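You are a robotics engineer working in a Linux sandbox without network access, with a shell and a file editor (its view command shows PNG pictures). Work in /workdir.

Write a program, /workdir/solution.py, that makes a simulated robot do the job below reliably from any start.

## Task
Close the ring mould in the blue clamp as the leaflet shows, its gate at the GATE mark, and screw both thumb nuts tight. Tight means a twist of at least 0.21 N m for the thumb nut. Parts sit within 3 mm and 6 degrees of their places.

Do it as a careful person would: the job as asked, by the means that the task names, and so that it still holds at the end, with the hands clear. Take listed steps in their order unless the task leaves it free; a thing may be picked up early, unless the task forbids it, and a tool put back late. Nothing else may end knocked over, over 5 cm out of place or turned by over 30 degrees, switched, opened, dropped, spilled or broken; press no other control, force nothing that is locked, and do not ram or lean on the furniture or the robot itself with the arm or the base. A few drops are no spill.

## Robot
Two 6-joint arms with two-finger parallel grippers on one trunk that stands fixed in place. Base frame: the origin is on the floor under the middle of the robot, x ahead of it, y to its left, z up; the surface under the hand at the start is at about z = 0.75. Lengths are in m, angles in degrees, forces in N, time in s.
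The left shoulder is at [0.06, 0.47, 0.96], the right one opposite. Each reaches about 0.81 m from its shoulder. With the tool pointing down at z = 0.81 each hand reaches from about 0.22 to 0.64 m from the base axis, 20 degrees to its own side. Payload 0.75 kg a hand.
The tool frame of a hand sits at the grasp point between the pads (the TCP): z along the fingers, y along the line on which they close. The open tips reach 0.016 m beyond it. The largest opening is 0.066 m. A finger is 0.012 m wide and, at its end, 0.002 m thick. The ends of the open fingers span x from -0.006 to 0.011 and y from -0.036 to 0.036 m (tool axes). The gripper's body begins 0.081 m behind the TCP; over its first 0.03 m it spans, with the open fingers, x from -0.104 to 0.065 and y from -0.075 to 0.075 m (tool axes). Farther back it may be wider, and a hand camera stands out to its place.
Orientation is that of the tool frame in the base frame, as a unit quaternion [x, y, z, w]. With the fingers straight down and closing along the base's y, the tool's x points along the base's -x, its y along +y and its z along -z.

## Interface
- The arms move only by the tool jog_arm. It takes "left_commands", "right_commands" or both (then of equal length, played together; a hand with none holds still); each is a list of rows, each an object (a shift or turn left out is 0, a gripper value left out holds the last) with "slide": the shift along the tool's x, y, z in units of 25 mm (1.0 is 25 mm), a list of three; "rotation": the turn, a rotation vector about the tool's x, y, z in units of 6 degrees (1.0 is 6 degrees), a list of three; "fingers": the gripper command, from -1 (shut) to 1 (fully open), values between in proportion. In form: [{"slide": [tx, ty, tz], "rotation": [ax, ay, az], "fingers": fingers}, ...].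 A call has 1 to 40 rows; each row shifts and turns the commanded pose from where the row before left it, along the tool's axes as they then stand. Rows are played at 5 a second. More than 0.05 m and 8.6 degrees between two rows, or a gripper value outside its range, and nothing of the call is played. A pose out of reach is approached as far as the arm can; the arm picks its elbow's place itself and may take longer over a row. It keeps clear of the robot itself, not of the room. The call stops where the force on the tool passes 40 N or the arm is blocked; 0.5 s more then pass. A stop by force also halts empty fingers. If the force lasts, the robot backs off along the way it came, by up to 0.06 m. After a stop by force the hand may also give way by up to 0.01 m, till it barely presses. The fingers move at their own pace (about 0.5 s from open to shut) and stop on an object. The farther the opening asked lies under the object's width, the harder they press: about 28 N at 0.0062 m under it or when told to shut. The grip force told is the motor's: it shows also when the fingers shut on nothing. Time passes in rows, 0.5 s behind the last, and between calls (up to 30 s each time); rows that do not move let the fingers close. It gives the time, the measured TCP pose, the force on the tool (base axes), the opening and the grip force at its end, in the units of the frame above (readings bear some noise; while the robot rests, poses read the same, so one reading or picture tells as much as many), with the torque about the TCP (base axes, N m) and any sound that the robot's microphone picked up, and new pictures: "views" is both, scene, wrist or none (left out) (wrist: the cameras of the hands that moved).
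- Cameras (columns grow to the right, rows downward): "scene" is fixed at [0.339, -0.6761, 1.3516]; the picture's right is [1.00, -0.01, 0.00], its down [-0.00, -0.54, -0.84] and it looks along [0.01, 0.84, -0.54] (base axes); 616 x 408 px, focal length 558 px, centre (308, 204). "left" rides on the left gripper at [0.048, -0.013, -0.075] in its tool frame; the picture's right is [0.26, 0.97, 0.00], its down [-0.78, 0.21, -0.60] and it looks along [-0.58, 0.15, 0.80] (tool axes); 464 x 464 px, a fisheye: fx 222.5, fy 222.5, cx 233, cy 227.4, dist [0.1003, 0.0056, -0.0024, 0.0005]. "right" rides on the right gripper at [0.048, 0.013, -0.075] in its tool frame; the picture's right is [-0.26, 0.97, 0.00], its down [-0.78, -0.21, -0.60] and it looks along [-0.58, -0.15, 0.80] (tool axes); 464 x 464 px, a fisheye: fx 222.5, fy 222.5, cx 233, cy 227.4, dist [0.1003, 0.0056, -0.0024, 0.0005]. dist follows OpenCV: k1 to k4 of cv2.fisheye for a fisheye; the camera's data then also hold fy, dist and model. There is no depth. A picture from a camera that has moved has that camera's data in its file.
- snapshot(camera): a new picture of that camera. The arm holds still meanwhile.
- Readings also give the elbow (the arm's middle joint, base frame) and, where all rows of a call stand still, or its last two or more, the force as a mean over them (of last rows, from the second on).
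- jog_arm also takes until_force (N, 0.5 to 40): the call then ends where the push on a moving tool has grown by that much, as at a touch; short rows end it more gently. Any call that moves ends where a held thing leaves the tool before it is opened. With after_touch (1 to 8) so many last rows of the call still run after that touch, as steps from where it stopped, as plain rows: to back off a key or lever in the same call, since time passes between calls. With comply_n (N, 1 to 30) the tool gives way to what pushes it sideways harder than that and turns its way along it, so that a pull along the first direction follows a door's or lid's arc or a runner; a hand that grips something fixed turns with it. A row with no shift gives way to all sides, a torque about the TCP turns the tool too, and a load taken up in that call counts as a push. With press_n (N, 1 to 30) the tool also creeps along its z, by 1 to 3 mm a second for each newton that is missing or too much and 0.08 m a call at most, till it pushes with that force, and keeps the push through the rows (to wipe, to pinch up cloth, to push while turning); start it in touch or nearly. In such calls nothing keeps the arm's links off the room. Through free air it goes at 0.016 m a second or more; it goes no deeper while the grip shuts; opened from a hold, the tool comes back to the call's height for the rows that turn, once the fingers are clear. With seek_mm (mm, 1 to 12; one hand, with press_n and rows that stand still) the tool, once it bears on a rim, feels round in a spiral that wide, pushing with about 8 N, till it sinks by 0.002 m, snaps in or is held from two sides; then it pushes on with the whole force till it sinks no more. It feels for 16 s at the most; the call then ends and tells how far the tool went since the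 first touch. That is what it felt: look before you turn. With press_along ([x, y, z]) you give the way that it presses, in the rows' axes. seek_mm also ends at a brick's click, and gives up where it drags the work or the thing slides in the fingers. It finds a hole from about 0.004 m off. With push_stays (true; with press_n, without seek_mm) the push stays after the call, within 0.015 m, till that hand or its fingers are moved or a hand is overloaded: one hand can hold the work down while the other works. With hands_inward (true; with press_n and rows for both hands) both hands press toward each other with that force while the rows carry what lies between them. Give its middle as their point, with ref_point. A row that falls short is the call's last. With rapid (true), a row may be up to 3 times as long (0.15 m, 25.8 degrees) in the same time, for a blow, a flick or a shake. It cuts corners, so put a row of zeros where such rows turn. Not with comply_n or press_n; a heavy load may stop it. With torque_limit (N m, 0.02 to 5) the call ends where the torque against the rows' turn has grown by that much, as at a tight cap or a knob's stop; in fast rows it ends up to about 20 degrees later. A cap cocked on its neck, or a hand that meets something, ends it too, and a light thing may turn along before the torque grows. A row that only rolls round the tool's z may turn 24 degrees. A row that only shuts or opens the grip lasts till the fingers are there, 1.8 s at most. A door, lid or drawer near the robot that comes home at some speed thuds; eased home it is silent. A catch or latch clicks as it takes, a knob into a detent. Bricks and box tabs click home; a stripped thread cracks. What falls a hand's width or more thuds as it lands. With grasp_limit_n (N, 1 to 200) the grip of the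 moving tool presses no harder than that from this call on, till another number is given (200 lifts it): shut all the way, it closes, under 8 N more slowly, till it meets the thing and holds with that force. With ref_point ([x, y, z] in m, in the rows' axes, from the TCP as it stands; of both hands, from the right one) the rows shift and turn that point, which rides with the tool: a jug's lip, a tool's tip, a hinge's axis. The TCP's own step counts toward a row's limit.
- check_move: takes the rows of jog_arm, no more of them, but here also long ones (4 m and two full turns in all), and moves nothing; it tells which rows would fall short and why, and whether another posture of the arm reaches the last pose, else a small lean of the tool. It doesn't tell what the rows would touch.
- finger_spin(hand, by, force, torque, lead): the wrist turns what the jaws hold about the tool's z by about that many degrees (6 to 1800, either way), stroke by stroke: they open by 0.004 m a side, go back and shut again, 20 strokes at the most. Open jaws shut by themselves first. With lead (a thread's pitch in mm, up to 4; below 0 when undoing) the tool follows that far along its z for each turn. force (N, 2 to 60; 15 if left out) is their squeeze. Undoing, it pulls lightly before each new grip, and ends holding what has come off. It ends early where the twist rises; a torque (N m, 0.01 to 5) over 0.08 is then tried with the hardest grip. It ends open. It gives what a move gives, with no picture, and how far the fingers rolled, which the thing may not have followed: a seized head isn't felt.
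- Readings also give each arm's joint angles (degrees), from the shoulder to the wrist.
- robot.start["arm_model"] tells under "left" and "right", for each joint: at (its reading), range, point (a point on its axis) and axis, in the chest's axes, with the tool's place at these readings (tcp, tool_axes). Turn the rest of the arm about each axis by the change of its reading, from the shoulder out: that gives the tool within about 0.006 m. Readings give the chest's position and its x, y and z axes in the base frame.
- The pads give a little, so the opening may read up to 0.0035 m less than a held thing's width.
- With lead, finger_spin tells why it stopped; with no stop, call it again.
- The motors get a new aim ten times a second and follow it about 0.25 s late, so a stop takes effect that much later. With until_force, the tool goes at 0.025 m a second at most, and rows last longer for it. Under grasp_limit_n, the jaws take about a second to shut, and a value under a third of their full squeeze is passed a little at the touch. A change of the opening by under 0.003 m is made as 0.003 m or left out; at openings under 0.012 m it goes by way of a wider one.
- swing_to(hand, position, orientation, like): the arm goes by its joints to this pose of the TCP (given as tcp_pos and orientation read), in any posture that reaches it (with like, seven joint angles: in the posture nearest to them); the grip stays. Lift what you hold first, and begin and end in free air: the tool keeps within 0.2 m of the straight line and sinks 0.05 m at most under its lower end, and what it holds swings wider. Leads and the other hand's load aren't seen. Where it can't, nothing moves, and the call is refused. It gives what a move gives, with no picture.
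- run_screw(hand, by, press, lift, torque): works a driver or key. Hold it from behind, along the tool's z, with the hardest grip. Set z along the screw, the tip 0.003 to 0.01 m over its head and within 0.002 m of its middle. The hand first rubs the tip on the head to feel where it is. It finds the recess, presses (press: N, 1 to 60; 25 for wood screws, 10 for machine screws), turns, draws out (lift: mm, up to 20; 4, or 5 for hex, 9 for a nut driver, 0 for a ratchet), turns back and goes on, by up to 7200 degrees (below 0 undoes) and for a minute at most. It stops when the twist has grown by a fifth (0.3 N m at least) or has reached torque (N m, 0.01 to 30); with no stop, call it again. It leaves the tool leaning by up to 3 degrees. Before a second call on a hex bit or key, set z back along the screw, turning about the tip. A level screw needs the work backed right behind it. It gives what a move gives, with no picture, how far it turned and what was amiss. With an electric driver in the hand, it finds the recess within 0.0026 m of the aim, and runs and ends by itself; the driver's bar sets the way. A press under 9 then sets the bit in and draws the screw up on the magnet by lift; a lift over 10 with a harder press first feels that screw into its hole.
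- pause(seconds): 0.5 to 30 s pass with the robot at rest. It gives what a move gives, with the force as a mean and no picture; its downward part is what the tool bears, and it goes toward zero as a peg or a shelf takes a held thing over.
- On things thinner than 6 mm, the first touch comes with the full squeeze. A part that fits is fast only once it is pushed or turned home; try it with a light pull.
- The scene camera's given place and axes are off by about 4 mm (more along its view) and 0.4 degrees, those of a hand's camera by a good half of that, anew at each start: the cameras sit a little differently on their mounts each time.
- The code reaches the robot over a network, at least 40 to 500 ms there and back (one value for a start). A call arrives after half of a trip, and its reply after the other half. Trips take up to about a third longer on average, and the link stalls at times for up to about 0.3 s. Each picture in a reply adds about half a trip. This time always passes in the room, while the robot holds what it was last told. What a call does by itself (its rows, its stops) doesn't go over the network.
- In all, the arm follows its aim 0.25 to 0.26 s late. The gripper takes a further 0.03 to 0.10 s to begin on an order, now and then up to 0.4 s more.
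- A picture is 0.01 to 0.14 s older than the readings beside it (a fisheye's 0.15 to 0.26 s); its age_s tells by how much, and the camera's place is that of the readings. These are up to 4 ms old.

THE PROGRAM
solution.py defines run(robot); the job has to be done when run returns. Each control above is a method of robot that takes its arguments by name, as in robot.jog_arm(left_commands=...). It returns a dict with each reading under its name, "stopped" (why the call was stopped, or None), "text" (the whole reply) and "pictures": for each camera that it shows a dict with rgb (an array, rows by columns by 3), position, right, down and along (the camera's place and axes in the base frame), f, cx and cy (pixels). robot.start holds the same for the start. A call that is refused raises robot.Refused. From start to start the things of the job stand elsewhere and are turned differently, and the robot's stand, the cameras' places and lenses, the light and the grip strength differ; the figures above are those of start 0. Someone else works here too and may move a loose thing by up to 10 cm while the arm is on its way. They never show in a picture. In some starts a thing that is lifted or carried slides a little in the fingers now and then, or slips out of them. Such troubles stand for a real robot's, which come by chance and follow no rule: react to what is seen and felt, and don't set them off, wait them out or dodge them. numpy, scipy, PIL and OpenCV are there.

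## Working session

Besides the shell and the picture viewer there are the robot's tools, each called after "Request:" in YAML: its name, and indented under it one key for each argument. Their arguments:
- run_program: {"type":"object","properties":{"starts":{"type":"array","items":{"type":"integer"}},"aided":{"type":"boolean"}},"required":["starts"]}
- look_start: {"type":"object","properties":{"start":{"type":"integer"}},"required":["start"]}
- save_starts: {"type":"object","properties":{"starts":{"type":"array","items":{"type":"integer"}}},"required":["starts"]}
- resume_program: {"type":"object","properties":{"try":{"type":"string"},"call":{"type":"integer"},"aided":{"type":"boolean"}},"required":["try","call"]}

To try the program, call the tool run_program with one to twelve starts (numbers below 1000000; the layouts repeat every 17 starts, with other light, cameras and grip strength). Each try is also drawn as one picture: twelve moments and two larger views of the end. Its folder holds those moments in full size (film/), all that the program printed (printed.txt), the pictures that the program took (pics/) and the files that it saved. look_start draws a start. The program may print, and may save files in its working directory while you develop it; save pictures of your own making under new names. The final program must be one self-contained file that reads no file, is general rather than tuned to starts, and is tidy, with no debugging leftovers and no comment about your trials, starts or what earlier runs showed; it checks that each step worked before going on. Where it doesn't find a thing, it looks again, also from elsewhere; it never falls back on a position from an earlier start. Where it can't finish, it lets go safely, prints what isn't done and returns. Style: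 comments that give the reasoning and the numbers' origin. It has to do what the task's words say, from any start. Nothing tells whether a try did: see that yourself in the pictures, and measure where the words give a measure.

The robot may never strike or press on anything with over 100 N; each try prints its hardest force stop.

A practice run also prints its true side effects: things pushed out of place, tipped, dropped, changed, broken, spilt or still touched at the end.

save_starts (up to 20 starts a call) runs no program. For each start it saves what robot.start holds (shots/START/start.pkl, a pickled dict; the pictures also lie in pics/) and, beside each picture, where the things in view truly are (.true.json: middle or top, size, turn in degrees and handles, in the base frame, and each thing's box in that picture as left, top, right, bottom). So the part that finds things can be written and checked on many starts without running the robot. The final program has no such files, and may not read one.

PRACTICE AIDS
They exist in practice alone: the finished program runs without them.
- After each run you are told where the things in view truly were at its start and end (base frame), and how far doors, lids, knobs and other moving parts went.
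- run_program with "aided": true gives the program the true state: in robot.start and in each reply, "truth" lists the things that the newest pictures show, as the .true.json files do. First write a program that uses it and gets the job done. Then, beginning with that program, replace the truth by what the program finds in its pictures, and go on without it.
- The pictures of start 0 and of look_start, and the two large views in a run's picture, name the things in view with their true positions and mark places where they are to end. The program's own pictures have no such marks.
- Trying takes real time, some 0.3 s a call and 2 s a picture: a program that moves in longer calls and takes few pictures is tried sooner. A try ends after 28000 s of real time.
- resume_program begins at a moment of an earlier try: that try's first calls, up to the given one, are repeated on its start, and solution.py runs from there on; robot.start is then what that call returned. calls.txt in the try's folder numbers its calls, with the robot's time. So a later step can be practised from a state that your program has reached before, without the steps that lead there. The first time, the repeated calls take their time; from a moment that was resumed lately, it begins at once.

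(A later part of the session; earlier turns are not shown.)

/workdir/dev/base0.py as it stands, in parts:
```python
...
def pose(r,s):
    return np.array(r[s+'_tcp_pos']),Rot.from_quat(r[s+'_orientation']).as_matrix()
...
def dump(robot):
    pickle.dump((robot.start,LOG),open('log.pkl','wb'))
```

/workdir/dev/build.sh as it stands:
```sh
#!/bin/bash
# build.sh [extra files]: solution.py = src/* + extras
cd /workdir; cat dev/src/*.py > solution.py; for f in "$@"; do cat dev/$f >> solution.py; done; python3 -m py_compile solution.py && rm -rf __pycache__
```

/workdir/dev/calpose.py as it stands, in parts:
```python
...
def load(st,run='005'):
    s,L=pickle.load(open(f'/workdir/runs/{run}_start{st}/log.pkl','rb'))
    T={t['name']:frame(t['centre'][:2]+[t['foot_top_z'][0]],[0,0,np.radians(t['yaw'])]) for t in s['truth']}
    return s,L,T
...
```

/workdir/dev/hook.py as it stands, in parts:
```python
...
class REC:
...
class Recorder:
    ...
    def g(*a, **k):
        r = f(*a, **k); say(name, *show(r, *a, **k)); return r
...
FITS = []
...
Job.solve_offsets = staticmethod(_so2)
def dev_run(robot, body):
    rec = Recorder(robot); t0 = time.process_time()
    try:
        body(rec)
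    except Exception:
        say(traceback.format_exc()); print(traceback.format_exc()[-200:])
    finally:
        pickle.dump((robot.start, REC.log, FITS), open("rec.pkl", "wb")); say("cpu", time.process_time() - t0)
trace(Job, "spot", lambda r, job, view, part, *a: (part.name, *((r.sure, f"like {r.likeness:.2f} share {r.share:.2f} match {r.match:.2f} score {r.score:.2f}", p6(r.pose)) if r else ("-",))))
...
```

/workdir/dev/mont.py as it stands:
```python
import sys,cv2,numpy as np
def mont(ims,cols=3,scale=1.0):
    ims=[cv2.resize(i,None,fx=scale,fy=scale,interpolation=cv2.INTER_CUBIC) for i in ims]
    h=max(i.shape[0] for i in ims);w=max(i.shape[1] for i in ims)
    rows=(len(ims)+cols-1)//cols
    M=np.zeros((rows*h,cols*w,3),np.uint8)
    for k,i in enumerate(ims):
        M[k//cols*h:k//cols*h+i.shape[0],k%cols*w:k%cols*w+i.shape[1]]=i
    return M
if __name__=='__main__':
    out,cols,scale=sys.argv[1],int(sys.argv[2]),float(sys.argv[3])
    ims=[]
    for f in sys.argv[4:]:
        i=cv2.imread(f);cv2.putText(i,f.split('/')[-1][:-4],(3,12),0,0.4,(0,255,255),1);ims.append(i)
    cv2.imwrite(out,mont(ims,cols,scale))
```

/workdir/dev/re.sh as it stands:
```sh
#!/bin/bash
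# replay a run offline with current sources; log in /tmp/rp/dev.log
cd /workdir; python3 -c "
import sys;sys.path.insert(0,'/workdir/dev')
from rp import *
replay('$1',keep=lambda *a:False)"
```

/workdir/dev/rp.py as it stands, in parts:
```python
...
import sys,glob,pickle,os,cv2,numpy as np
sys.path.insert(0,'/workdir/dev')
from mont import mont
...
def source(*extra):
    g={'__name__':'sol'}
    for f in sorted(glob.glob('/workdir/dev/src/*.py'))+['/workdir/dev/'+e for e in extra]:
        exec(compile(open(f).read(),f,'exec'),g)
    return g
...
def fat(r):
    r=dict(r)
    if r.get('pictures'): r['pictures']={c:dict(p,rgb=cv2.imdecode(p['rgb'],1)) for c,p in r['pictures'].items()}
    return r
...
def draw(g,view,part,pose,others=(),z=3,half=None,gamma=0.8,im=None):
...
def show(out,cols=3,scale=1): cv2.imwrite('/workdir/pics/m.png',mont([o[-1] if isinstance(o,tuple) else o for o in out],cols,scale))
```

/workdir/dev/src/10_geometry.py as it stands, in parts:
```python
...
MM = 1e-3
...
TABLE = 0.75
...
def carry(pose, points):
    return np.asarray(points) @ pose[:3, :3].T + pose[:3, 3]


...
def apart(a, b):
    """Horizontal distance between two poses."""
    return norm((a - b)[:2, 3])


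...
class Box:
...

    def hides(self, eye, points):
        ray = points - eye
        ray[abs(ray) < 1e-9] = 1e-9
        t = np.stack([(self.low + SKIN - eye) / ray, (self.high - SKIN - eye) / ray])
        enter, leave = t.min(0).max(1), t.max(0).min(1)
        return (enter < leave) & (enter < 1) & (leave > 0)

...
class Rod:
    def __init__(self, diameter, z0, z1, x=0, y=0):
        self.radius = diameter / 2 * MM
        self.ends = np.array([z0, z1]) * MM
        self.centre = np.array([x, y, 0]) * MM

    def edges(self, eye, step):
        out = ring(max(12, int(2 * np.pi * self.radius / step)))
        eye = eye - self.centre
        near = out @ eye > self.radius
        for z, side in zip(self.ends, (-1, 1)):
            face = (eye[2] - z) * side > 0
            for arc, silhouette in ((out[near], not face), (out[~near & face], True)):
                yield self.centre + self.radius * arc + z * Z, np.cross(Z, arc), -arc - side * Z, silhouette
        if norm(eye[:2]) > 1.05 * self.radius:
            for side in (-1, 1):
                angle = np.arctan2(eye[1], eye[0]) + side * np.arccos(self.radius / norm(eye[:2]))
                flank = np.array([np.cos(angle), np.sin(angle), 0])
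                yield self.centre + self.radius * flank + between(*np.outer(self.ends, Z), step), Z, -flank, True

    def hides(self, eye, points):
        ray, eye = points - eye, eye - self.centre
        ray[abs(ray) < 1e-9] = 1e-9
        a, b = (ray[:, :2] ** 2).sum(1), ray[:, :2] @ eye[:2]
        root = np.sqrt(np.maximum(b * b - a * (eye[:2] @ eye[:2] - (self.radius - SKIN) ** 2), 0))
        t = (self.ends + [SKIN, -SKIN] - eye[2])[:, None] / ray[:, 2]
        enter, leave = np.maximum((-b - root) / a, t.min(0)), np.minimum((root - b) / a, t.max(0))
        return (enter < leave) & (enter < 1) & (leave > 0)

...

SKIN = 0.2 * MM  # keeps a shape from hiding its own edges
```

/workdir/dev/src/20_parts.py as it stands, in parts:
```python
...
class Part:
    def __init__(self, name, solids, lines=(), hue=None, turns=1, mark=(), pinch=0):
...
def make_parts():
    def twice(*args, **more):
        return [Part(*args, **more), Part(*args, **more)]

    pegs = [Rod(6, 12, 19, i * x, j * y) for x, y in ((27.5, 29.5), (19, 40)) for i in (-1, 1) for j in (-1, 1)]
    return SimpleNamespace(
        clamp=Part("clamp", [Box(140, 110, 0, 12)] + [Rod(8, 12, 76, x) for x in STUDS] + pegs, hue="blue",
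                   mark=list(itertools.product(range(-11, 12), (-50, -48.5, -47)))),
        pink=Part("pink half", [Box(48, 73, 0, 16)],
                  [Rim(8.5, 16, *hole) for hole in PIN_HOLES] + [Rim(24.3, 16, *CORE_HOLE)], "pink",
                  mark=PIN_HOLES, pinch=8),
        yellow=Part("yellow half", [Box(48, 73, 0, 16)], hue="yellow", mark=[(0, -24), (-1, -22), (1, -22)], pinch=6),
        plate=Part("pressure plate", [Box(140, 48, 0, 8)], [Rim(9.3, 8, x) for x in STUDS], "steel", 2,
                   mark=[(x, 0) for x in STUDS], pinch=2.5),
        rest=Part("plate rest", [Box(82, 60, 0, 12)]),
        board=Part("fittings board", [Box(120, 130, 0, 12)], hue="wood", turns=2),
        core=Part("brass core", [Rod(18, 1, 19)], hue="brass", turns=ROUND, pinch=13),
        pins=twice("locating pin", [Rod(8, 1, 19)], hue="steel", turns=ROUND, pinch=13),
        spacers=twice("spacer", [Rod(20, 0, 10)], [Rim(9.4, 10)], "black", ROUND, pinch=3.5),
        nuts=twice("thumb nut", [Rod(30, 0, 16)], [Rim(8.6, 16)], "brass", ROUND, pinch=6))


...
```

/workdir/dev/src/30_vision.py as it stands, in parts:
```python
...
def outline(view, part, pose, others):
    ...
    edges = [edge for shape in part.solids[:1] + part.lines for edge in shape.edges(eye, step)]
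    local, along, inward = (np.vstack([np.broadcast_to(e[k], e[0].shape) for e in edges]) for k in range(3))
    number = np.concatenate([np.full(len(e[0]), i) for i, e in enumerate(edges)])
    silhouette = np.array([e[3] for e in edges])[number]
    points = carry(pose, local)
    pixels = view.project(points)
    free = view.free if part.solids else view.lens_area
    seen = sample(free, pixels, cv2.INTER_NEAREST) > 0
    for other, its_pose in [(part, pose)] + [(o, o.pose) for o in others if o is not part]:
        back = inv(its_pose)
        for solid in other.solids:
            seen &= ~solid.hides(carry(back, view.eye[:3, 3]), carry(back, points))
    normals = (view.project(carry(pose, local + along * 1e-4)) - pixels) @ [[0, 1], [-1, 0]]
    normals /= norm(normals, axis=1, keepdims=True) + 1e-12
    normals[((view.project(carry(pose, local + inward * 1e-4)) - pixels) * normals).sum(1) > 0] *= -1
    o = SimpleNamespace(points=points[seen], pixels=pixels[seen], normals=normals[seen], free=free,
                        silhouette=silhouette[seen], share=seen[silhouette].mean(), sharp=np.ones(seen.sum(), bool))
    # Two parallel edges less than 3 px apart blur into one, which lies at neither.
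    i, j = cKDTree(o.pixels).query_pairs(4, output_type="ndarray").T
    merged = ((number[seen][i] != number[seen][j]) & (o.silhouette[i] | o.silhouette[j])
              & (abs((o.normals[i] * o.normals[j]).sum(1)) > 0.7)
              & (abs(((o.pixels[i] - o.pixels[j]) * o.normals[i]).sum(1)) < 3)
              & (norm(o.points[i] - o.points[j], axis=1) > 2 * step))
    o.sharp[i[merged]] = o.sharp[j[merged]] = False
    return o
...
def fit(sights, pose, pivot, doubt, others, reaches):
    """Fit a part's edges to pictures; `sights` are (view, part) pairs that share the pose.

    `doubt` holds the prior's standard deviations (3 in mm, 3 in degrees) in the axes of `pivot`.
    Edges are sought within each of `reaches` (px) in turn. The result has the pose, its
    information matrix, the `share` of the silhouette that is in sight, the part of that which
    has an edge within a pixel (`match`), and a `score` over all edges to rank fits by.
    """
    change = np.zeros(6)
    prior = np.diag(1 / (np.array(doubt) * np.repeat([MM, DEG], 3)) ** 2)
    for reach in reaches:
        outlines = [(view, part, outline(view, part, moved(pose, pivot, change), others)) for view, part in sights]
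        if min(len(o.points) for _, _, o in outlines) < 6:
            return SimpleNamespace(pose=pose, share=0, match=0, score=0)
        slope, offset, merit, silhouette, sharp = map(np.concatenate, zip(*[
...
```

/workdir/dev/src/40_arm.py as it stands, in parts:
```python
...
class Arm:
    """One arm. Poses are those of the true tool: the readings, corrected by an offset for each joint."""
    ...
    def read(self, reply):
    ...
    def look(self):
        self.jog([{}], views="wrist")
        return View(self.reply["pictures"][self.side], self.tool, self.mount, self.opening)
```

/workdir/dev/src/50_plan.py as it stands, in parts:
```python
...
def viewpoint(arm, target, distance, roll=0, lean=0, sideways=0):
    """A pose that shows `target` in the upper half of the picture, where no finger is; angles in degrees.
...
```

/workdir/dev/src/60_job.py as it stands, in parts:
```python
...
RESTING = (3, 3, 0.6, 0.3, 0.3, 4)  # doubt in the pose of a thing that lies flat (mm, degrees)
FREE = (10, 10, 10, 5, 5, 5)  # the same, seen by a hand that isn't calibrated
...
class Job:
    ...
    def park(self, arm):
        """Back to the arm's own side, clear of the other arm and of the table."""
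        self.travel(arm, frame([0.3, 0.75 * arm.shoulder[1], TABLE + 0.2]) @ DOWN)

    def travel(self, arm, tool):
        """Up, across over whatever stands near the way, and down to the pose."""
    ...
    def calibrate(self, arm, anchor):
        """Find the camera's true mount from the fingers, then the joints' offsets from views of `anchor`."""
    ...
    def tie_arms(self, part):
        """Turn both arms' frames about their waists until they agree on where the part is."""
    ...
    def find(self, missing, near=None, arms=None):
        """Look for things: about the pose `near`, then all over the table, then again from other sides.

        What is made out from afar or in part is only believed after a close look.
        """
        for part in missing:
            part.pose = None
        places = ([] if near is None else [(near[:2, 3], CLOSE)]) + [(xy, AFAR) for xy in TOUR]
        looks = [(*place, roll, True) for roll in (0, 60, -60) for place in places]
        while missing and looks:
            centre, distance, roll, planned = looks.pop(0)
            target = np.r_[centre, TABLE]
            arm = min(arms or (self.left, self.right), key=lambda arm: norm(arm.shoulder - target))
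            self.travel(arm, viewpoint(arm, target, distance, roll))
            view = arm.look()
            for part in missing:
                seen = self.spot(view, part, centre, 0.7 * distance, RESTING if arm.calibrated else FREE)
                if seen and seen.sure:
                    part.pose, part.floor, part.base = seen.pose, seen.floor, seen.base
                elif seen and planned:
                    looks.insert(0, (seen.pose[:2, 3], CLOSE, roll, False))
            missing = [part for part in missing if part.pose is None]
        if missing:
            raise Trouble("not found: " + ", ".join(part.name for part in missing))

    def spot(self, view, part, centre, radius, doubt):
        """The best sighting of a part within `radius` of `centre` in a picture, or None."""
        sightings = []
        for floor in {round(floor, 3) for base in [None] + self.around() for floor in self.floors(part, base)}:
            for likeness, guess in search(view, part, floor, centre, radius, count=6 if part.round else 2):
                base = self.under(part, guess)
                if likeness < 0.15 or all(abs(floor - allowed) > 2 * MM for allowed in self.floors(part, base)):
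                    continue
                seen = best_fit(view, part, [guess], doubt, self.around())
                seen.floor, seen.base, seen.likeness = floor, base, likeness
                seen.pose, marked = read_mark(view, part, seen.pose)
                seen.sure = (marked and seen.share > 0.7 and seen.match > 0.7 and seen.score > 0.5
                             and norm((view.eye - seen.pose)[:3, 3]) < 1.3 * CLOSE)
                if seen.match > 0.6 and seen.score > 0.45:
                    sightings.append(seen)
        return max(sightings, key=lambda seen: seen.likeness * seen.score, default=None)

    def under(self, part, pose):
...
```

View /workdir/pics/m.png

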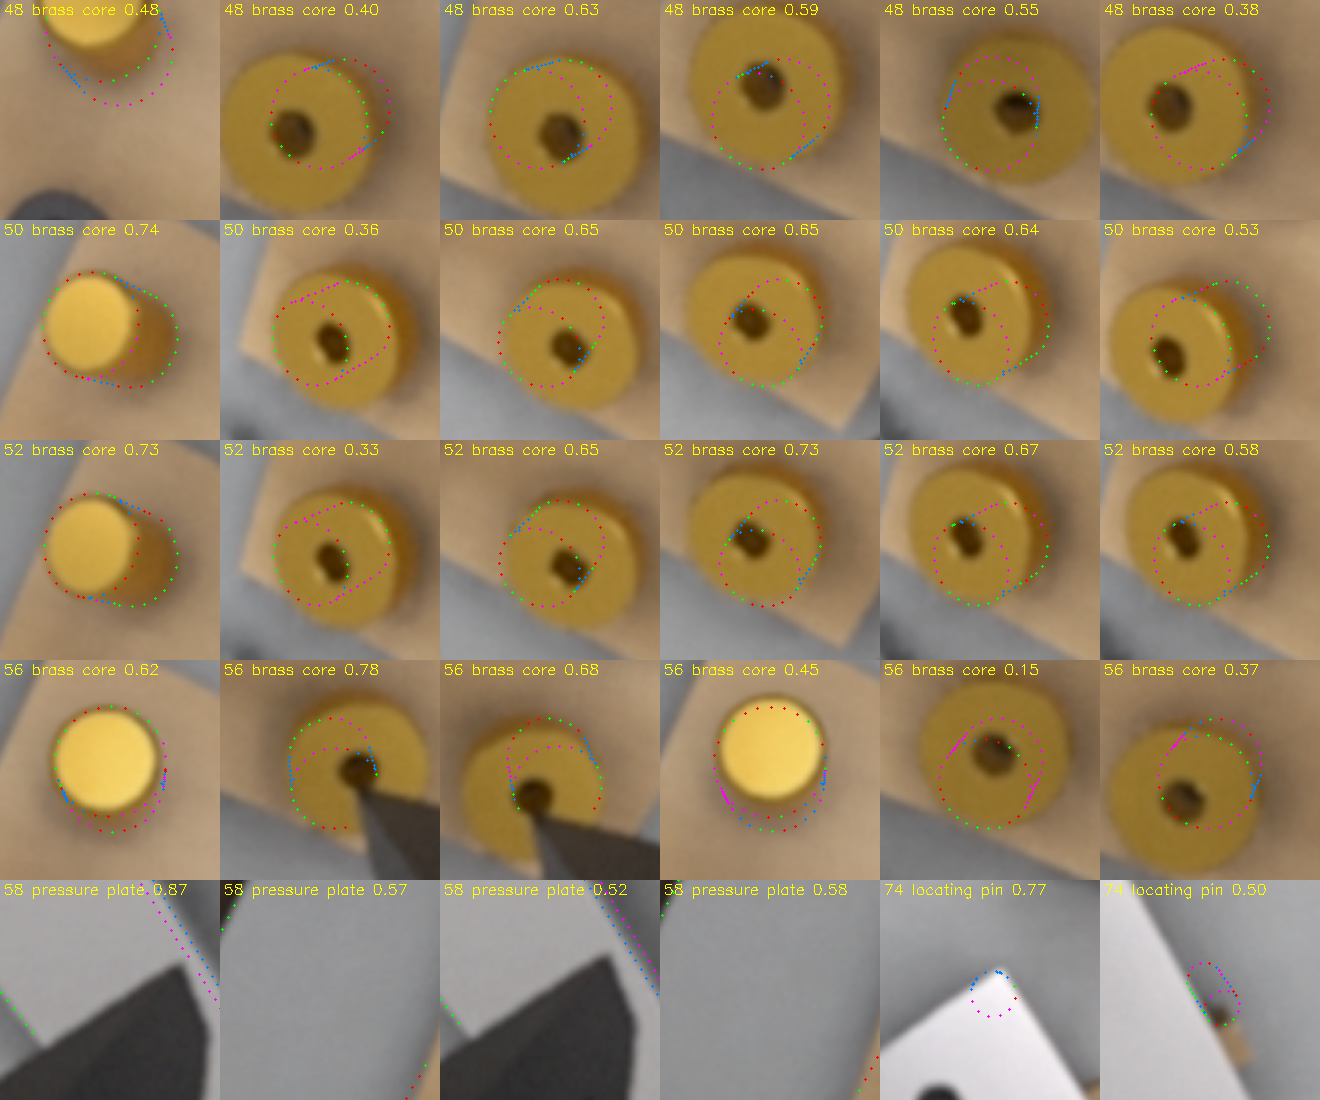

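```bash
cd /workdir; python3 - <<'E'
p='dev/src/10_geometry.py';s=open(p).read()
s=s.replace('''    def __init__(self, diameter, z0, z1, x=0, y=0):
        self.radius = diameter / 2 * MM
        self.ends = np.array([z0, z1]) * MM
''','''    def __init__(self, diameter, z0, z1, x=0, y=0, chamfer=0):
        self.radius, self.chamfer = diameter / 2 * MM, chamfer * MM
        self.ends = np.array([z0 + chamfer, z1 - chamfer]) * MM  # of the straight flank
''')
s=s.replace('''            face = (eye[2] - z) * side > 0
            for arc, silhouette in ((out[near], not face), (out[~near & face], True)):
                yield self.centre + self.radius * arc + z * Z, np.cross(Z, arc), -arc - side * Z, silhouette
''','''            rise = (eye[2] - z) * side
            # The chamfer shades softly into the flank, but meets the end face in a sharp edge.
            bevel = out @ eye + rise > self.radius if self.chamfer else near
            face = rise > self.chamfer
            arcs = (0, near != bevel, True), (1, bevel, not face), (1, ~bevel & face, True)
            for inner, which, silhouette in arcs:
                if face or self.chamfer == 0 or not inner:
                    arc, cut = out[which], inner * self.chamfer
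                    yield (self.centre + (self.radius - cut) * arc + (z + side * cut) * Z,
                           np.cross(Z, arc), -arc - side * Z, silhouette)
''')
s=s.replace('''    def hides(self, eye, points):
        ray = points - eye
        ray[abs(ray) < 1e-9] = 1e-9
        t = np.stack([(self.low + SKIN - eye) / ray, (self.high - SKIN - eye) / ray])''','''    def hides(self, eye, points, skin):
        """Which points lie behind the shape, once it is shrunk by `skin`."""
        ray = points - eye
        ray[abs(ray) < 1e-9] = 1e-9
        t = np.stack([(self.low + skin - eye) / ray, (self.high - skin - eye) / ray])''')
s=s.replace("    def hides(self, eye, points):","    def hides(self, eye, points, skin):").replace("(self.radius - SKIN)","(self.radius - skin)").replace("[SKIN, -SKIN]","[skin, -skin]")
s=s.replace('''

SKIN = 0.2 * MM  # keeps a shape from hiding its own edges
''','')
open(p,'w').write(s)
p='dev/src/20_parts.py';s=open(p).read()
s=s.replace("Rod(18, 1, 19)","Rod(18, 0, 20, chamfer=1)").replace("Rod(8, 1, 19)","Rod(8, 0, 20, chamfer=1)")
open(p,'w').write(s)
p='dev/src/30_vision.py';s=open(p).read()
s=s.replace('''    for other, its_pose in [(part, pose)] + [(o, o.pose) for o in others if o is not part]:
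        back = inv(its_pose)
        for solid in other.solids:
            seen &= ~solid.hides(carry(back, view.eye[:3, 3]), carry(back, points))
''','''    share = seen[silhouette].mean()
    # A thing doesn't hide its own edges, nor what rests on it where the two poses are a little off.
    for other, its_pose, skin in [(part, pose, 0.2 * MM)] + [(o, o.pose, 1.2 * MM) for o in others if o is not part]:
        if apart(its_pose, pose) < 0.2:
            back = inv(its_pose)
            for solid in other.solids:
                seen &= ~solid.hides(carry(back, view.eye[:3, 3]), carry(back, points), skin)
''')
s=s.replace("share=seen[silhouette].mean(), sharp","share=share, sharp")
s=s.replace("the `share` of the silhouette that is in sight, the part of that which\n    has","the `share` of the silhouette that is in the picture, the part of that which\n    has")
open(p,'w').write(s)
p='dev/hook.py';s=open(p).read()
s=s.replace("def dev_run(","""LOOKS = []
_look = Arm.look
def _look2(arm):
    v = _look(arm); LOOKS.append((REC.n, arm.side, v.tool, arm.mount, v.opening, arm.calibrated, arm.held and arm.held.name, arm.grip)); return v
Arm.look = _look2
def dev_run(""")
s=s.replace('''pickle.dump((robot.start, REC.log, FITS), open("rec.pkl", "wb"));''','''pickle.dump((robot.start, REC.log, FITS), open("rec.pkl", "wb")); pickle.dump((getattr(REC, "base", 0), LOOKS), open("looks.pkl", "wb"));''')
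open(p,'w').write(s)
E
cat > dev/exp_survey.py <<'E'
def body(robot):
    job = Job(robot); P = job.parts; L, R = job.left, job.right
    job.park(R)
    for arm, anchor in (L, P.clamp), (R, P.board):
        job.find([anchor], arms=[L]); job.calibrate(arm, anchor)
    job.tie_arms(P.board)
    b = P.board.pose[:3, 3]; c = P.clamp.pose[:3, 3]
    for arm, t, d, roll in [(R, b, .2, 0), (R, b, .2, 60), (R, b, .15, -60), (R, [.5, -.08, TABLE], .32, 0), (R, [.55, b[1] + .02, TABLE], .2, 0), (R, [.55, b[1] + .02, TABLE], .2, 60),
                            (L, b, .2, 0), (L, [.46, .14, TABLE], .32, 0), (L, [.46, .32, TABLE], .32, 0), (L, c, .2, 60), (L, [.33, .2, TABLE], .2, -60)]:
        job.travel(arm, viewpoint(arm, np.array(t), d, roll)); arm.look()
def run(robot):
    dev_run(robot, body)
E
dev/re.sh 017 | tail -3; grep -c . /tmp/rp/dev.log; grep "^\[48.*spot" /tmp/rp/dev.log | cut -c1-150; dev/build.sh hook.py exp_survey.py
```

```text
diverged at 52 jog_arm ['left_commands'] vs jog_arm ['right_commands', 'views']
127
[48] spot brass core -
[48] spot thumb nut True like 0.87 share 1.00 match 0.97 score 0.72 [402.66 -85.42 761.22   0.07   0.07  -0.  ]
[48] spot thumb nut True like 0.81 share 1.00 match 0.82 score 0.54 [391.62 -26.56 761.48  -0.01   0.     0.  ]
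[48] spot spacer True like 0.85 share 1.00 match 1.00 score 0.74 [358.02 -93.4  761.89  -0.    -0.    -0.  ]
[48] spot spacer True like 0.72 share 1.00 match 1.00 score 0.81 [347.24 -34.78 761.92   0.01  -0.01  -0.  ]
[48] spot locating pin True like 0.82 share 1.00 match 0.89 score 0.57 [304.02 -33.07 755.95  -0.04   0.01   0.  ]
[48] spot locating pin False like 0.79 share 1.00 match 0.72 score 0.49 [311.45 -71.44 755.98   0.01  -0.01  -0.  ]
[48] spot pressure plate -
```

Request:
run_program:
  starts: [101,105,110,113,117,128]
  aided: true

```text
start 101: the program ran to its end; ended at 165 s after 69 calls; force stops 0; side effects: none; picture: runs/018_start101/film.png
truly, at the start (base frame, m): mould clamp middle [0.455, 0.105, 0.788], turned -58.0 degrees; pink mould half middle [0.284, 0.063, 0.758], turned 84.0 degrees; brass core middle [0.346, -0.136, 0.772], turned -80.0 degrees; yellow mould half middle [0.413, 0.263, 0.758], turned -149.0 degrees; pressure plate middle [0.516, -0.074, 0.766], turned -109.0 degrees; locating pin middle [0.329, -0.058, 0.766], turned -80.0 degrees; spacer middle [0.373, -0.061, 0.767], turned -80.0 degrees; locating pin middle [0.336, -0.097, 0.766], turned -80.0 degrees; spacer middle [0.383, -0.12, 0.767], turned -80.0 degrees; thumb nut middle [0.417, -0.053, 0.77], turned -80.0 degrees; thumb nut middle [0.427, -0.112, 0.77], turned -80.0 degrees; fittings board middle [0.381, -0.09, 0.756], turned -80.0 degrees; plate rest middle [0.516, -0.074, 0.756], turned -109.0 degrees
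truly, at the end (base frame, m): mould clamp middle [0.455, 0.105, 0.788], turned -58.0 degrees; pink mould half middle [0.284, 0.063, 0.758], turned 84.0 degrees; brass core middle [0.346, -0.136, 0.772], turned -80.0 degrees; yellow mould half middle [0.413, 0.263, 0.758], turned -149.0 degrees; pressure plate middle [0.516, -0.074, 0.766], turned -109.0 degrees; locating pin middle [0.329, -0.058, 0.766], turned -80.0 degrees; spacer middle [0.373, -0.061, 0.767], turned -80.0 degrees; locating pin middle [0.336, -0.097, 0.766], turned -80.0 degrees; spacer middle [0.383, -0.12, 0.767], turned -80.0 degrees; thumb nut middle [0.417, -0.053, 0.77], turned -80.0 degrees; thumb nut middle [0.427, -0.112, 0.77], turned -80.0 degrees; fittings board middle [0.381, -0.09, 0.756], turned -80.0 degrees; plate rest middle [0.516, -0.074, 0.756], turned -109.0 degrees; counterweight middle [0.525, -0.599, 0.767], turned -90.0 degrees; weight board middle [0.555, -0.565, 0.765], turned -90.0 degrees; ring case middle [0.525, 0.485, 0.769], turned -86.0 degrees

start 105: the program ran to its end; ended at 190 s after 69 calls; force stops 0; side effects: none; picture: runs/018_start105/film.png
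truly, at the start (base frame, m): mould clamp middle [0.482, 0.16, 0.788], turned -83.0 degrees; pink mould half middle [0.389, 0.327, 0.758], turned 48.0 degrees; brass core middle [0.317, -0.113, 0.772], turned -80.0 degrees; yellow mould half middle [0.34, 0.19, 0.758], turned -97.0 degrees; pressure plate middle [0.504, -0.061, 0.766], turned -121.0 degrees; locating pin middle [0.301, -0.034, 0.766], turned -80.0 degrees; spacer middle [0.344, -0.037, 0.767], turned -80.0 degrees; locating pin middle [0.308, -0.074, 0.766], turned -80.0 degrees; spacer middle [0.354, -0.096, 0.767], turned -80.0 degrees; thumb nut middle [0.388, -0.03, 0.77], turned -80.0 degrees; thumb nut middle [0.398, -0.089, 0.77], turned -80.0 degrees; fittings board middle [0.352, -0.066, 0.756], turned -80.0 degrees; plate rest middle [0.504, -0.061, 0.756], turned -121.0 degrees; mould leaflet middle [0.729, 0.097, 0.883], turned -83.0 degrees
truly, at the end (base frame, m): mould clamp middle [0.482, 0.16, 0.788], turned -83.0 degrees; pink mould half middle [0.389, 0.327, 0.758], turned 48.0 degrees; brass core middle [0.317, -0.113, 0.772], turned -80.0 degrees; yellow mould half middle [0.34, 0.19, 0.758], turned -97.0 degrees; pressure plate middle [0.504, -0.061, 0.766], turned -121.0 degrees; locating pin middle [0.301, -0.034, 0.766], turned -80.0 degrees; spacer middle [0.344, -0.037, 0.767], turned -80.0 degrees; locating pin middle [0.308, -0.074, 0.766], turned -80.0 degrees; spacer middle [0.354, -0.096, 0.767], turned -80.0 degrees; thumb nut middle [0.388, -0.03, 0.77], turned -80.0 degrees; thumb nut middle [0.398, -0.089, 0.77], turned -80.0 degrees; fittings board middle [0.352, -0.066, 0.756], turned -80.0 degrees; plate rest middle [0.504, -0.061, 0.756], turned -121.0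 degrees; counterweight middle [0.525, -0.481, 0.767], turned -90.0 degrees; counterweight middle [0.525, -0.549, 0.767], turned -90.0 degrees; weight board middle [0.555, -0.515, 0.765], turned -90.0 degrees

start 110: the program ran to its end; ended at 191 s after 71 calls; force stops 0; side effects: none; picture: runs/018_start110/film.png
truly, at the start (base frame, m): mould clamp middle [0.412, 0.041, 0.788], turned -90.0 degrees; pink mould half middle [0.31, 0.223, 0.758], turned -72.0 degrees; brass core middle [0.355, -0.2, 0.772], turned -58.0 degrees; yellow mould half middle [0.474, 0.208, 0.758], turned 23.0 degrees; pressure plate middle [0.529, -0.152, 0.766], turned -112.0 degrees; locating pin middle [0.31, -0.134, 0.766], turned -58.0 degrees; spacer middle [0.351, -0.12, 0.767], turned -58.0 degrees; locating pin middle [0.331, -0.168, 0.766], turned -58.0 degrees; spacer middle [0.383, -0.171, 0.767], turned -58.0 degrees; thumb nut middle [0.389, -0.097, 0.77], turned -58.0 degrees; thumb nut middle [0.421, -0.148, 0.77], turned -58.0 degrees; fittings board middle [0.369, -0.144, 0.756], turned -58.0 degrees; plate rest middle [0.529, -0.152, 0.756], turned -112.0 degrees
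truly, at the end (base frame, m): mould clamp middle [0.412, 0.041, 0.788], turned -90.0 degrees; pink mould half middle [0.31, 0.223, 0.758], turned -72.0 degrees; brass core middle [0.355, -0.2, 0.772], turned -58.0 degrees; yellow mould half middle [0.474, 0.208, 0.758], turned 23.0 degrees; pressure plate middle [0.529, -0.152, 0.766], turned -112.0 degrees; locating pin middle [0.31, -0.134, 0.766], turned -58.0 degrees; spacer middle [0.351, -0.12, 0.767], turned -58.0 degrees; locating pin middle [0.331, -0.168, 0.766], turned -58.0 degrees; spacer middle [0.383, -0.171, 0.767], turned -58.0 degrees; thumb nut middle [0.389, -0.097, 0.77], turned -58.0 degrees; thumb nut middle [0.421, -0.148, 0.77], turned -58.0 degrees; fittings board middle [0.369, -0.144, 0.756], turned -58.0 degrees; ring case middle [0.44, 0.435, 0.769], turned -89.0 degrees; ring case middle [0.525, 0.435, 0.769], turned -86.0 degrees; plate rest middle [0.529, -0.152, 0.756], turned -112.0 degrees; pad middle [0.44, 0.475, 0.753], turned -90.0 degrees

start 113: the program ran to its end; ended at 172 s after 69 calls; force stops 0; side effects: none; picture: runs/018_start113/film.png
truly, at the start (base frame, m): mould clamp middle [0.535, 0.164, 0.788], turned 125.0 degrees; pink mould half middle [0.345, 0.163, 0.758], turned -28.0 degrees; brass core middle [0.34, -0.068, 0.772], turned -89.0 degrees; yellow mould half middle [0.401, 0.363, 0.758], turned 39.0 degrees; pressure plate middle [0.573, -0.049, 0.766], turned -57.0 degrees; locating pin middle [0.335, 0.012, 0.766], turned -89.0 degrees; spacer middle [0.378, 0.002, 0.767], turned -89.0 degrees; locating pin middle [0.336, -0.028, 0.766], turned -89.0 degrees; spacer middle [0.379, -0.058, 0.767], turned -89.0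 degrees; thumb nut middle [0.423, 0.003, 0.77], turned -89.0 degrees; thumb nut middle [0.424, -0.057, 0.77], turned -89.0 degrees; fittings board middle [0.381, -0.028, 0.756], turned -89.0 degrees; plate rest middle [0.573, -0.049, 0.756], turned -57.0 degrees
truly, at the end (base frame, m): mould clamp middle [0.535, 0.164, 0.788], turned 125.0 degrees; pink mould half middle [0.345, 0.163, 0.758], turned -28.0 degrees; brass core middle [0.34, -0.068, 0.772], turned -89.0 degrees; yellow mould half middle [0.401, 0.363, 0.758], turned 39.0 degrees; pressure plate middle [0.573, -0.049, 0.766], turned -57.0 degrees; locating pin middle [0.335, 0.012, 0.766], turned -89.0 degrees; spacer middle [0.378, 0.002, 0.767], turned -89.0 degrees; locating pin middle [0.336, -0.028, 0.766], turned -89.0 degrees; spacer middle [0.379, -0.058, 0.767], turned -89.0 degrees; thumb nut middle [0.423, 0.003, 0.77], turned -89.0 degrees; thumb nut middle [0.424, -0.057, 0.77], turned -89.0 degrees; fittings board middle [0.381, -0.028, 0.756], turned -89.0 degrees; plate rest middle [0.573, -0.049, 0.756], turned -57.0 degrees; counterweight middle [0.575, -0.481, 0.767], turned -90.0 degrees; weight board middle [0.605, -0.515, 0.765], turned -90.0 degrees; ring case middle [0.405, 0.535, 0.769], turned -94.0 degrees

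start 117: the program ran to its end; ended at 215 s after 83 calls; force stops 0; side effects: none; picture: runs/018_start117/film.png
truly, at the start (base frame, m): mould clamp middle [0.393, 0.138, 0.788], turned 92.0 degrees; pink mould half middle [0.278, 0.189, 0.758], turned 166.0 degrees; brass core middle [0.35, -0.12, 0.772], turned -58.0 degrees; yellow mould half middle [0.501, 0.284, 0.758], turned -108.0 degrees; pressure plate middle [0.53, 0.024, 0.766], turned -110.0 degrees; locating pin middle [0.305, -0.054, 0.766], turned -58.0 degrees; spacer middle [0.346, -0.04, 0.767], turned -58.0 degrees; locating pin middle [0.326, -0.088, 0.766], turned -58.0 degrees; spacer middle [0.377, -0.091, 0.767], turned -58.0 degrees; thumb nut middle [0.384, -0.016, 0.77], turned -58.0 degrees; thumb nut middle [0.416, -0.067, 0.77], turned -58.0 degrees; fittings board middle [0.364, -0.064, 0.756], turned -58.0 degrees; plate rest middle [0.53, 0.024, 0.756], turned -110.0 degrees; counterweight middle [0.525, -0.481, 0.767], turned -90.0 degrees
truly, at the end (base frame, m): mould clamp middle [0.393, 0.138, 0.788], turned 92.0 degrees; pink mould half middle [0.278, 0.189, 0.758], turned 166.0 degrees; brass core middle [0.35, -0.12, 0.772], turned -58.0 degrees; yellow mould half middle [0.501, 0.284, 0.758], turned -108.0 degrees; pressure plate middle [0.53, 0.024, 0.766], turned -110.0 degrees; locating pin middle [0.305, -0.054, 0.766], turned -58.0 degrees; spacer middle [0.346, -0.04, 0.767], turned -58.0 degrees; locating pin middle [0.326, -0.088, 0.766], turned -58.0 degrees; spacer middle [0.377, -0.091, 0.767], turned -58.0 degrees; thumb nut middle [0.384, -0.016, 0.77], turned -58.0 degrees; thumb nut middle [0.416, -0.067, 0.77], turned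 -58.0 degrees; fittings board middle [0.364, -0.064, 0.756], turned -58.0 degrees; plate rest middle [0.53, 0.024, 0.756], turned -110.0 degrees; counterweight middle [0.525, -0.481, 0.767], turned -90.0 degrees; counterweight middle [0.525, -0.549, 0.767], turned -90.0 degrees; weight board middle [0.555, -0.515, 0.765], turned -90.0 degrees

start 128: the program ran to its end; ended at 179 s after 71 calls; force stops 0; side effects: none; picture: runs/018_start128/film.png
truly, at the start (base frame, m): mould clamp middle [0.52, 0.051, 0.788], turned -171.0 degrees; pink mould half middle [0.32, 0.031, 0.758], turned 166.0 degrees; brass core middle [0.415, -0.202, 0.772], turned -64.0 degrees; yellow mould half middle [0.362, 0.187, 0.758], turned -82.0 degrees; pressure plate middle [0.581, -0.175, 0.766], turned -81.0 degrees; locating pin middle [0.378, -0.131, 0.766], turned -64.0 degrees; spacer middle [0.42, -0.122, 0.767], turned -64.0 degrees; locating pin middle [0.395, -0.167, 0.766], turned -64.0 degrees; spacer middle [0.446, -0.176, 0.767], turned -64.0 degrees; thumb nut middle [0.46, -0.103, 0.77], turned -64.0 degrees; thumb nut middle [0.486, -0.157, 0.77], turned -64.0 degrees; fittings board middle [0.435, -0.148, 0.756], turned -64.0 degrees; plate rest middle [0.581, -0.175, 0.756], turned -81.0 degrees; ring case middle [0.405, 0.435, 0.769], turned -94.0 degrees; ring case middle [0.49, 0.435, 0.769], turned -89.0 degrees
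truly, at the end (base frame, m): mould clamp middle [0.52, 0.051, 0.788], turned -171.0 degrees; pink mould half middle [0.32, 0.031, 0.758], turned 166.0 degrees; brass core middle [0.415, -0.202, 0.772], turned -64.0 degrees; yellow mould half middle [0.362, 0.187, 0.758], turned -82.0 degrees; pressure plate middle [0.581, -0.175, 0.766], turned -81.0 degrees; locating pin middle [0.378, -0.131, 0.766], turned -64.0 degrees; spacer middle [0.42, -0.122, 0.767], turned -64.0 degrees; locating pin middle [0.395, -0.167, 0.766], turned -64.0 degrees; spacer middle [0.446, -0.176, 0.767], turned -64.0 degrees; thumb nut middle [0.46, -0.103, 0.77], turned -64.0 degrees; thumb nut middle [0.486, -0.157, 0.77], turned -64.0 degrees; ring case middle [0.405, 0.435, 0.769], turned -94.0 degrees; fittings board middle [0.435, -0.148, 0.756], turned -64.0 degrees; ring case middle [0.49, 0.435, 0.769], turned -89.0 degrees; pad middle [0.49, 0.475, 0.753], turned -90.0 degrees; plate rest middle [0.581, -0.175, 0.756], turned -81.0 degrees
```

```bash
cd /workdir; for d in runs/018*; do echo $d; cat $d/dev.log | grep  "calibrate\|Trouble\|Error" | cut -c1-170; grep solve $d/dev.log | awk 'NR%10==0' ; done
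```

```text
runs/018_start101
[20] calibrate left [-0.    0.12 -0.17  1.17  0.66 -0.82] [455.81 109.12 750.     0.     0.   -57.46] [ 48.08 -11.4  -73.52]
[40] calibrate right [-0.   -0.07 -0.03  0.24  0.5   2.36] [378.7  -89.65 750.     0.     0.    99.8 ] [ 49.52  12.79 -80.31]
[20] solve 5 1.38 [-0.    0.12 -0.17  1.17  0.66 -0.82]
[40] solve 5 0.86 [-0.   -0.07 -0.03  0.24  0.5   2.36]
runs/018_start105
[20] calibrate left [-0.    0.51 -0.34  4.5  -1.63 -0.98] [494.99 174.37 750.     0.     0.   -82.14] [ 47.7  -11.83 -71.11]
[40] calibrate right [ 0.    0.39 -0.39 -1.21 -1.78 -0.55] [362.99 -68.34 750.     0.     0.    99.35] [ 49.71  14.24 -77.75]
[20] solve 5 1.60 [-0.    0.51 -0.34  4.5  -1.63 -0.98]
[40] solve 5 1.06 [ 0.    0.39 -0.39 -1.21 -1.78 -0.55]
runs/018_start110
[20] calibrate left [-0.    0.48 -0.88 -0.68  2.52 -1.72] [406.49  39.59 750.     0.     0.   -89.43] [ 49.23 -14.48 -75.82]
[42] calibrate right [-0.    0.06 -0.23 -0.13 -0.57 -1.75] [ 372.32 -144.54  750.      0.      0.    121.92] [ 50.57  16.49 -75.98]
[20] solve 5 1.89 [-0.    0.48 -0.88 -0.68  2.52 -1.72]
[42] solve 5 1.16 [-0.    0.06 -0.23 -0.13 -0.57 -1.75]
runs/018_start113
[20] calibrate left [-0.   -0.12  0.48 -0.6  -0.47 -2.72] [533.05 160.76 750.     0.     0.   125.45] [ 46.8  -10.82 -72.29]
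[40] calibrate right [-0.   -0.07 -0.03  1.61 -1.    1.32] [380.3  -22.86 750.     0.     0.    91.66] [ 49.98  11.18 -76.78]
[20] solve 5 0.82 [-0.   -0.12  0.48 -0.6  -0.47 -2.72]
[40] solve 5 0.89 [-0.   -0.07 -0.03  1.61 -1.    1.32]
runs/018_start117
[20] calibrate left [-0.   -0.1   0.   -5.92  0.7  -0.49] [377.68 123.03 750.     0.     0.    89.77] [ 45.44 -14.12 -76.64]
[54] calibrate right [ 0.    0.1  -0.02 -0.36 -0.86  3.42] [367.14 -64.23 750.     0.     0.   122.02] [ 47.18  14.05 -74.83]
[20] solve 5 1.49 [-0.   -0.1   0.   -5.92  0.7  -0.49]
[54] solve 5 0.51 [ 0.    0.1  -0.02 -0.36 -0.86  3.42]
runs/018_start128
[20] calibrate left [ 0.    0.03 -0.16 -3.29 -0.06  0.86] [ 513.24   39.92  750.     -0.     -0.   -171.59] [ 47.46 -10.85 -74.51]
[42] calibrate right [-0.   -0.2   0.04  2.11  0.23  0.51] [ 431.17 -142.29  750.      0.      0.    116.14] [ 46.    13.05 -72.85]
[20] solve 5 1.11 [ 0.    0.03 -0.16 -3.29 -0.06  0.86]
[42] solve 5 0.89 [-0.   -0.2   0.04  2.11  0.23  0.51]
```

```bash
cd /workdir; cat > dev/evalspot.py <<'E'
"""run the finder over recorded views; dump every candidate with its error"""
import sys;sys.path.insert(0,'/workdir/dev')
from rp import *
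from multiprocessing import Pool
cv2.setNumThreads(1)
def views(g,d,skip=11):
    start,log,_=pickle.load(open(d+'/rec.pkl','rb'));base,looks=pickle.load(open(d+'/looks.pkl','rb'))
    truth={}
    for nm,k,r in log:
        for t in r.get('truth') or []: truth[(t['name'],tuple(t['centre']))]=t
    V=[(n,g['View'](fat(log[n-1-base][2])['pictures'][side],tool,mount,op)) for n,side,tool,mount,op,cal,*_ in looks[-skip:]]
    return start,list(truth.values()),V
def one(d):
    os.chdir('/tmp/rp');g=source('hook.py');g['say']=lambda *a:None
    start,truth,V=views(g,d)
    class R:pass
    R.start=start;job=g['Job'](R);P=job.parts;rows=[]
    tp=lambda p:[g['true_pose'](t) for t in g['truths']({'truth':truth},p)]
    for n,v in V:
        ray=v.tool[:3,2];c=v.eye[:3,3]+ray*(0.75-v.eye[2,3])/ray[2];dist=np.linalg.norm(c-v.eye[:3,3])
        for p in job.everything:p.pose=None
        for p in (P.clamp,P.board):p.pose=tp(p)[0]
        for p in [P.nuts[0],P.spacers[0],P.core,P.pins[0],P.plate,P.pink,P.yellow]:
            for s in job.sightings(v,p,c[:2],.7*dist,g['RESTING']):
                T=min(tp(p),key=lambda T:g['apart'](T,s.pose));e=g['apart'](T,s.pose)*1e3
                dy=(g['yaw_of'](np.linalg.inv(T)@s.pose)/g['DEG']+180/p.turns)%(360/p.turns)-180/p.turns
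                rows.append(dict(run=d[-3:],n=n,part=p.name,e=e,dz=(s.floor-T[2,3])*1e3,dy=dy,like=s.likeness,share=s.share,match=s.match,score=s.score,sure=s.sure,d=np.linalg.norm((v.eye-s.pose)[:3,3]),
                   im=draw(g,v,p,s.pose,(),z=3 if p.round else 1,half=75)))
    return rows
if __name__=='__main__':
    with Pool(2) as pool: rows=sum(pool.map(one,sorted(glob.glob('/workdir/runs/018*'))),[])
    pickle.dump(rows,open('/tmp/rows.pkl','wb'))
E
python3 - <<'E'
p='/workdir/dev/src/60_job.py';s=open(p).read()
s=s.replace('''                seen = self.spot(view, part, centre, 0.7 * distance, RESTING if arm.calibrated else FREE)
''','''                seen = self.spot(view, part, centre, 0.7 * distance, RESTING if arm.calibrated else FREE)
''')
s=s.replace('''        sightings = []
        for floor in''','''        return max(self.sightings(view, part, centre, radius, doubt), key=lambda seen: seen.likeness * seen.score, default=None)

    def sightings(self, view, part, centre, radius, doubt):
        for floor in''')
s=s.replace('''                    sightings.append(seen)
        return max(sightings, key=lambda seen: seen.likeness * seen.score, default=None)
''','''                    yield seen
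''')
s=s.replace("if seen.match > 0.6 and seen.score > 0.45:","if seen.match > 0.5 and seen.score > 0.3:")
open(p,'w').write(s)
E
cat > dev/evalshow.py <<'E'
import sys;sys.path.insert(0,'/workdir/dev')
from rp import *
rows=pickle.load(open('/tmp/rows.pkl','rb'));ims=[]
for name in dict.fromkeys(r['part'] for r in rows):
    R=[r for r in rows if r['part']==name and r['share']>.7 and r['d']<.26];good=lambda r:r['e']<5 and abs(r['dz'])<2 and abs(r['dy'])<8
    for lab,S in(('true ',[r for r in R if good(r)]),('false',[r for r in R if not good(r)])):
        if S:print(f"{name:15s}",lab,len(S),'sure',sum(r['sure'] for r in S),*[f"{k} {np.percentile([r[k] for r in S],[0,10,50,90,100])}" for k in('like','match','score')])
    for r in sorted([r for r in R if not good(r)],key=lambda r:-r['like']*r['score'])[:4]+sorted([r for r in R if good(r)],key=lambda r:r['like']*r['score'])[:4]:
        im=r['im'].copy();cv2.putText(im,f"{r['like']:.2f} {r['match']:.2f} {r['score']:.2f}",(2,12),0,.42,(0,255,0) if good(r) else (0,0,255),1);cv2.putText(im,f"{name[:8]} {r['e']:.0f} {r['dz']:.0f}",(2,145),0,.42,(255,255,255),1);ims.append(im)
show(ims,8,1)
E
time python3 dev/evalspot.py; python3 dev/evalshow.py
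```

```text
thumb nut       true  47 sure 38 like [0.35 0.43 0.83 0.9  0.93] match [0.51 0.61 0.77 0.98 1.  ] score [0.3  0.52 0.62 0.69 0.77]
thumb nut       false 15 sure 9 like [0.35 0.59 0.81 0.88 0.88] match [0.6  0.62 0.72 0.89 1.  ] score [0.36 0.41 0.58 0.7  0.74]
spacer          true  46 sure 46 like [0.31 0.41 0.78 0.87 0.89] match [0.82 1.   1.   1.   1.  ] score [0.63 0.69 0.82 0.86 0.87]
spacer          false 4 sure 4 like [0.53 0.59 0.75 0.85 0.89] match [1. 1. 1. 1. 1.] score [0.74 0.75 0.78 0.79 0.79]
brass core      true  19 sure 17 like [0.5  0.66 0.78 0.87 0.9 ] match [0.71 0.75 0.96 1.   1.  ] score [0.32 0.59 0.74 0.83 0.85]
brass core      false 39 sure 0 like [0.37 0.41 0.43 0.46 0.5 ] match [0.51 0.54 0.61 0.68 0.69] score [0.31 0.33 0.36 0.4  0.41]
locating pin    true  40 sure 36 like [0.25 0.73 0.78 0.82 0.84] match [0.55 0.73 0.84 0.96 1.  ] score [0.45 0.52 0.61 0.7  0.8 ]
locating pin    false 56 sure 14 like [0.18 0.24 0.46 0.88 0.92] match [0.52 0.56 0.69 1.   1.  ] score [0.31 0.35 0.45 0.67 0.82]
pressure plate  true  8 sure 5 like [0.56 0.68 0.75 0.81 0.81] match [0.92 0.95 0.98 1.   1.  ] score [0.77 0.85 0.93 0.97 0.98]
pressure plate  false 32 sure 2 like [0.23 0.39 0.45 0.68 0.81] match [0.51 0.53 0.62 0.89 1.  ] score [0.31 0.33 0.42 0.66 0.96]
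pink half       true  3 sure 3 like [0.84 0.84 0.84 0.87 0.87] match [0.96 0.97 0.98 1.   1.  ] score [0.52 0.54 0.64 0.78 0.82]
yellow half     true  1 sure 1 like [0.86 0.86 0.86 0.86 0.86] match [1. 1. 1. 1. 1.] score [0.95 0.95 0.95 0.95 0.95]
yellow half     false 3 sure 1 like [0.33 0.34 0.35 0.76 0.87] match [0.58 0.59 0.6  0.92 1.  ] score [0.5  0.51 0.56 0.9  0.98]
real	2m37.153s
user	5m11.287s
sys	0m0.909s
```

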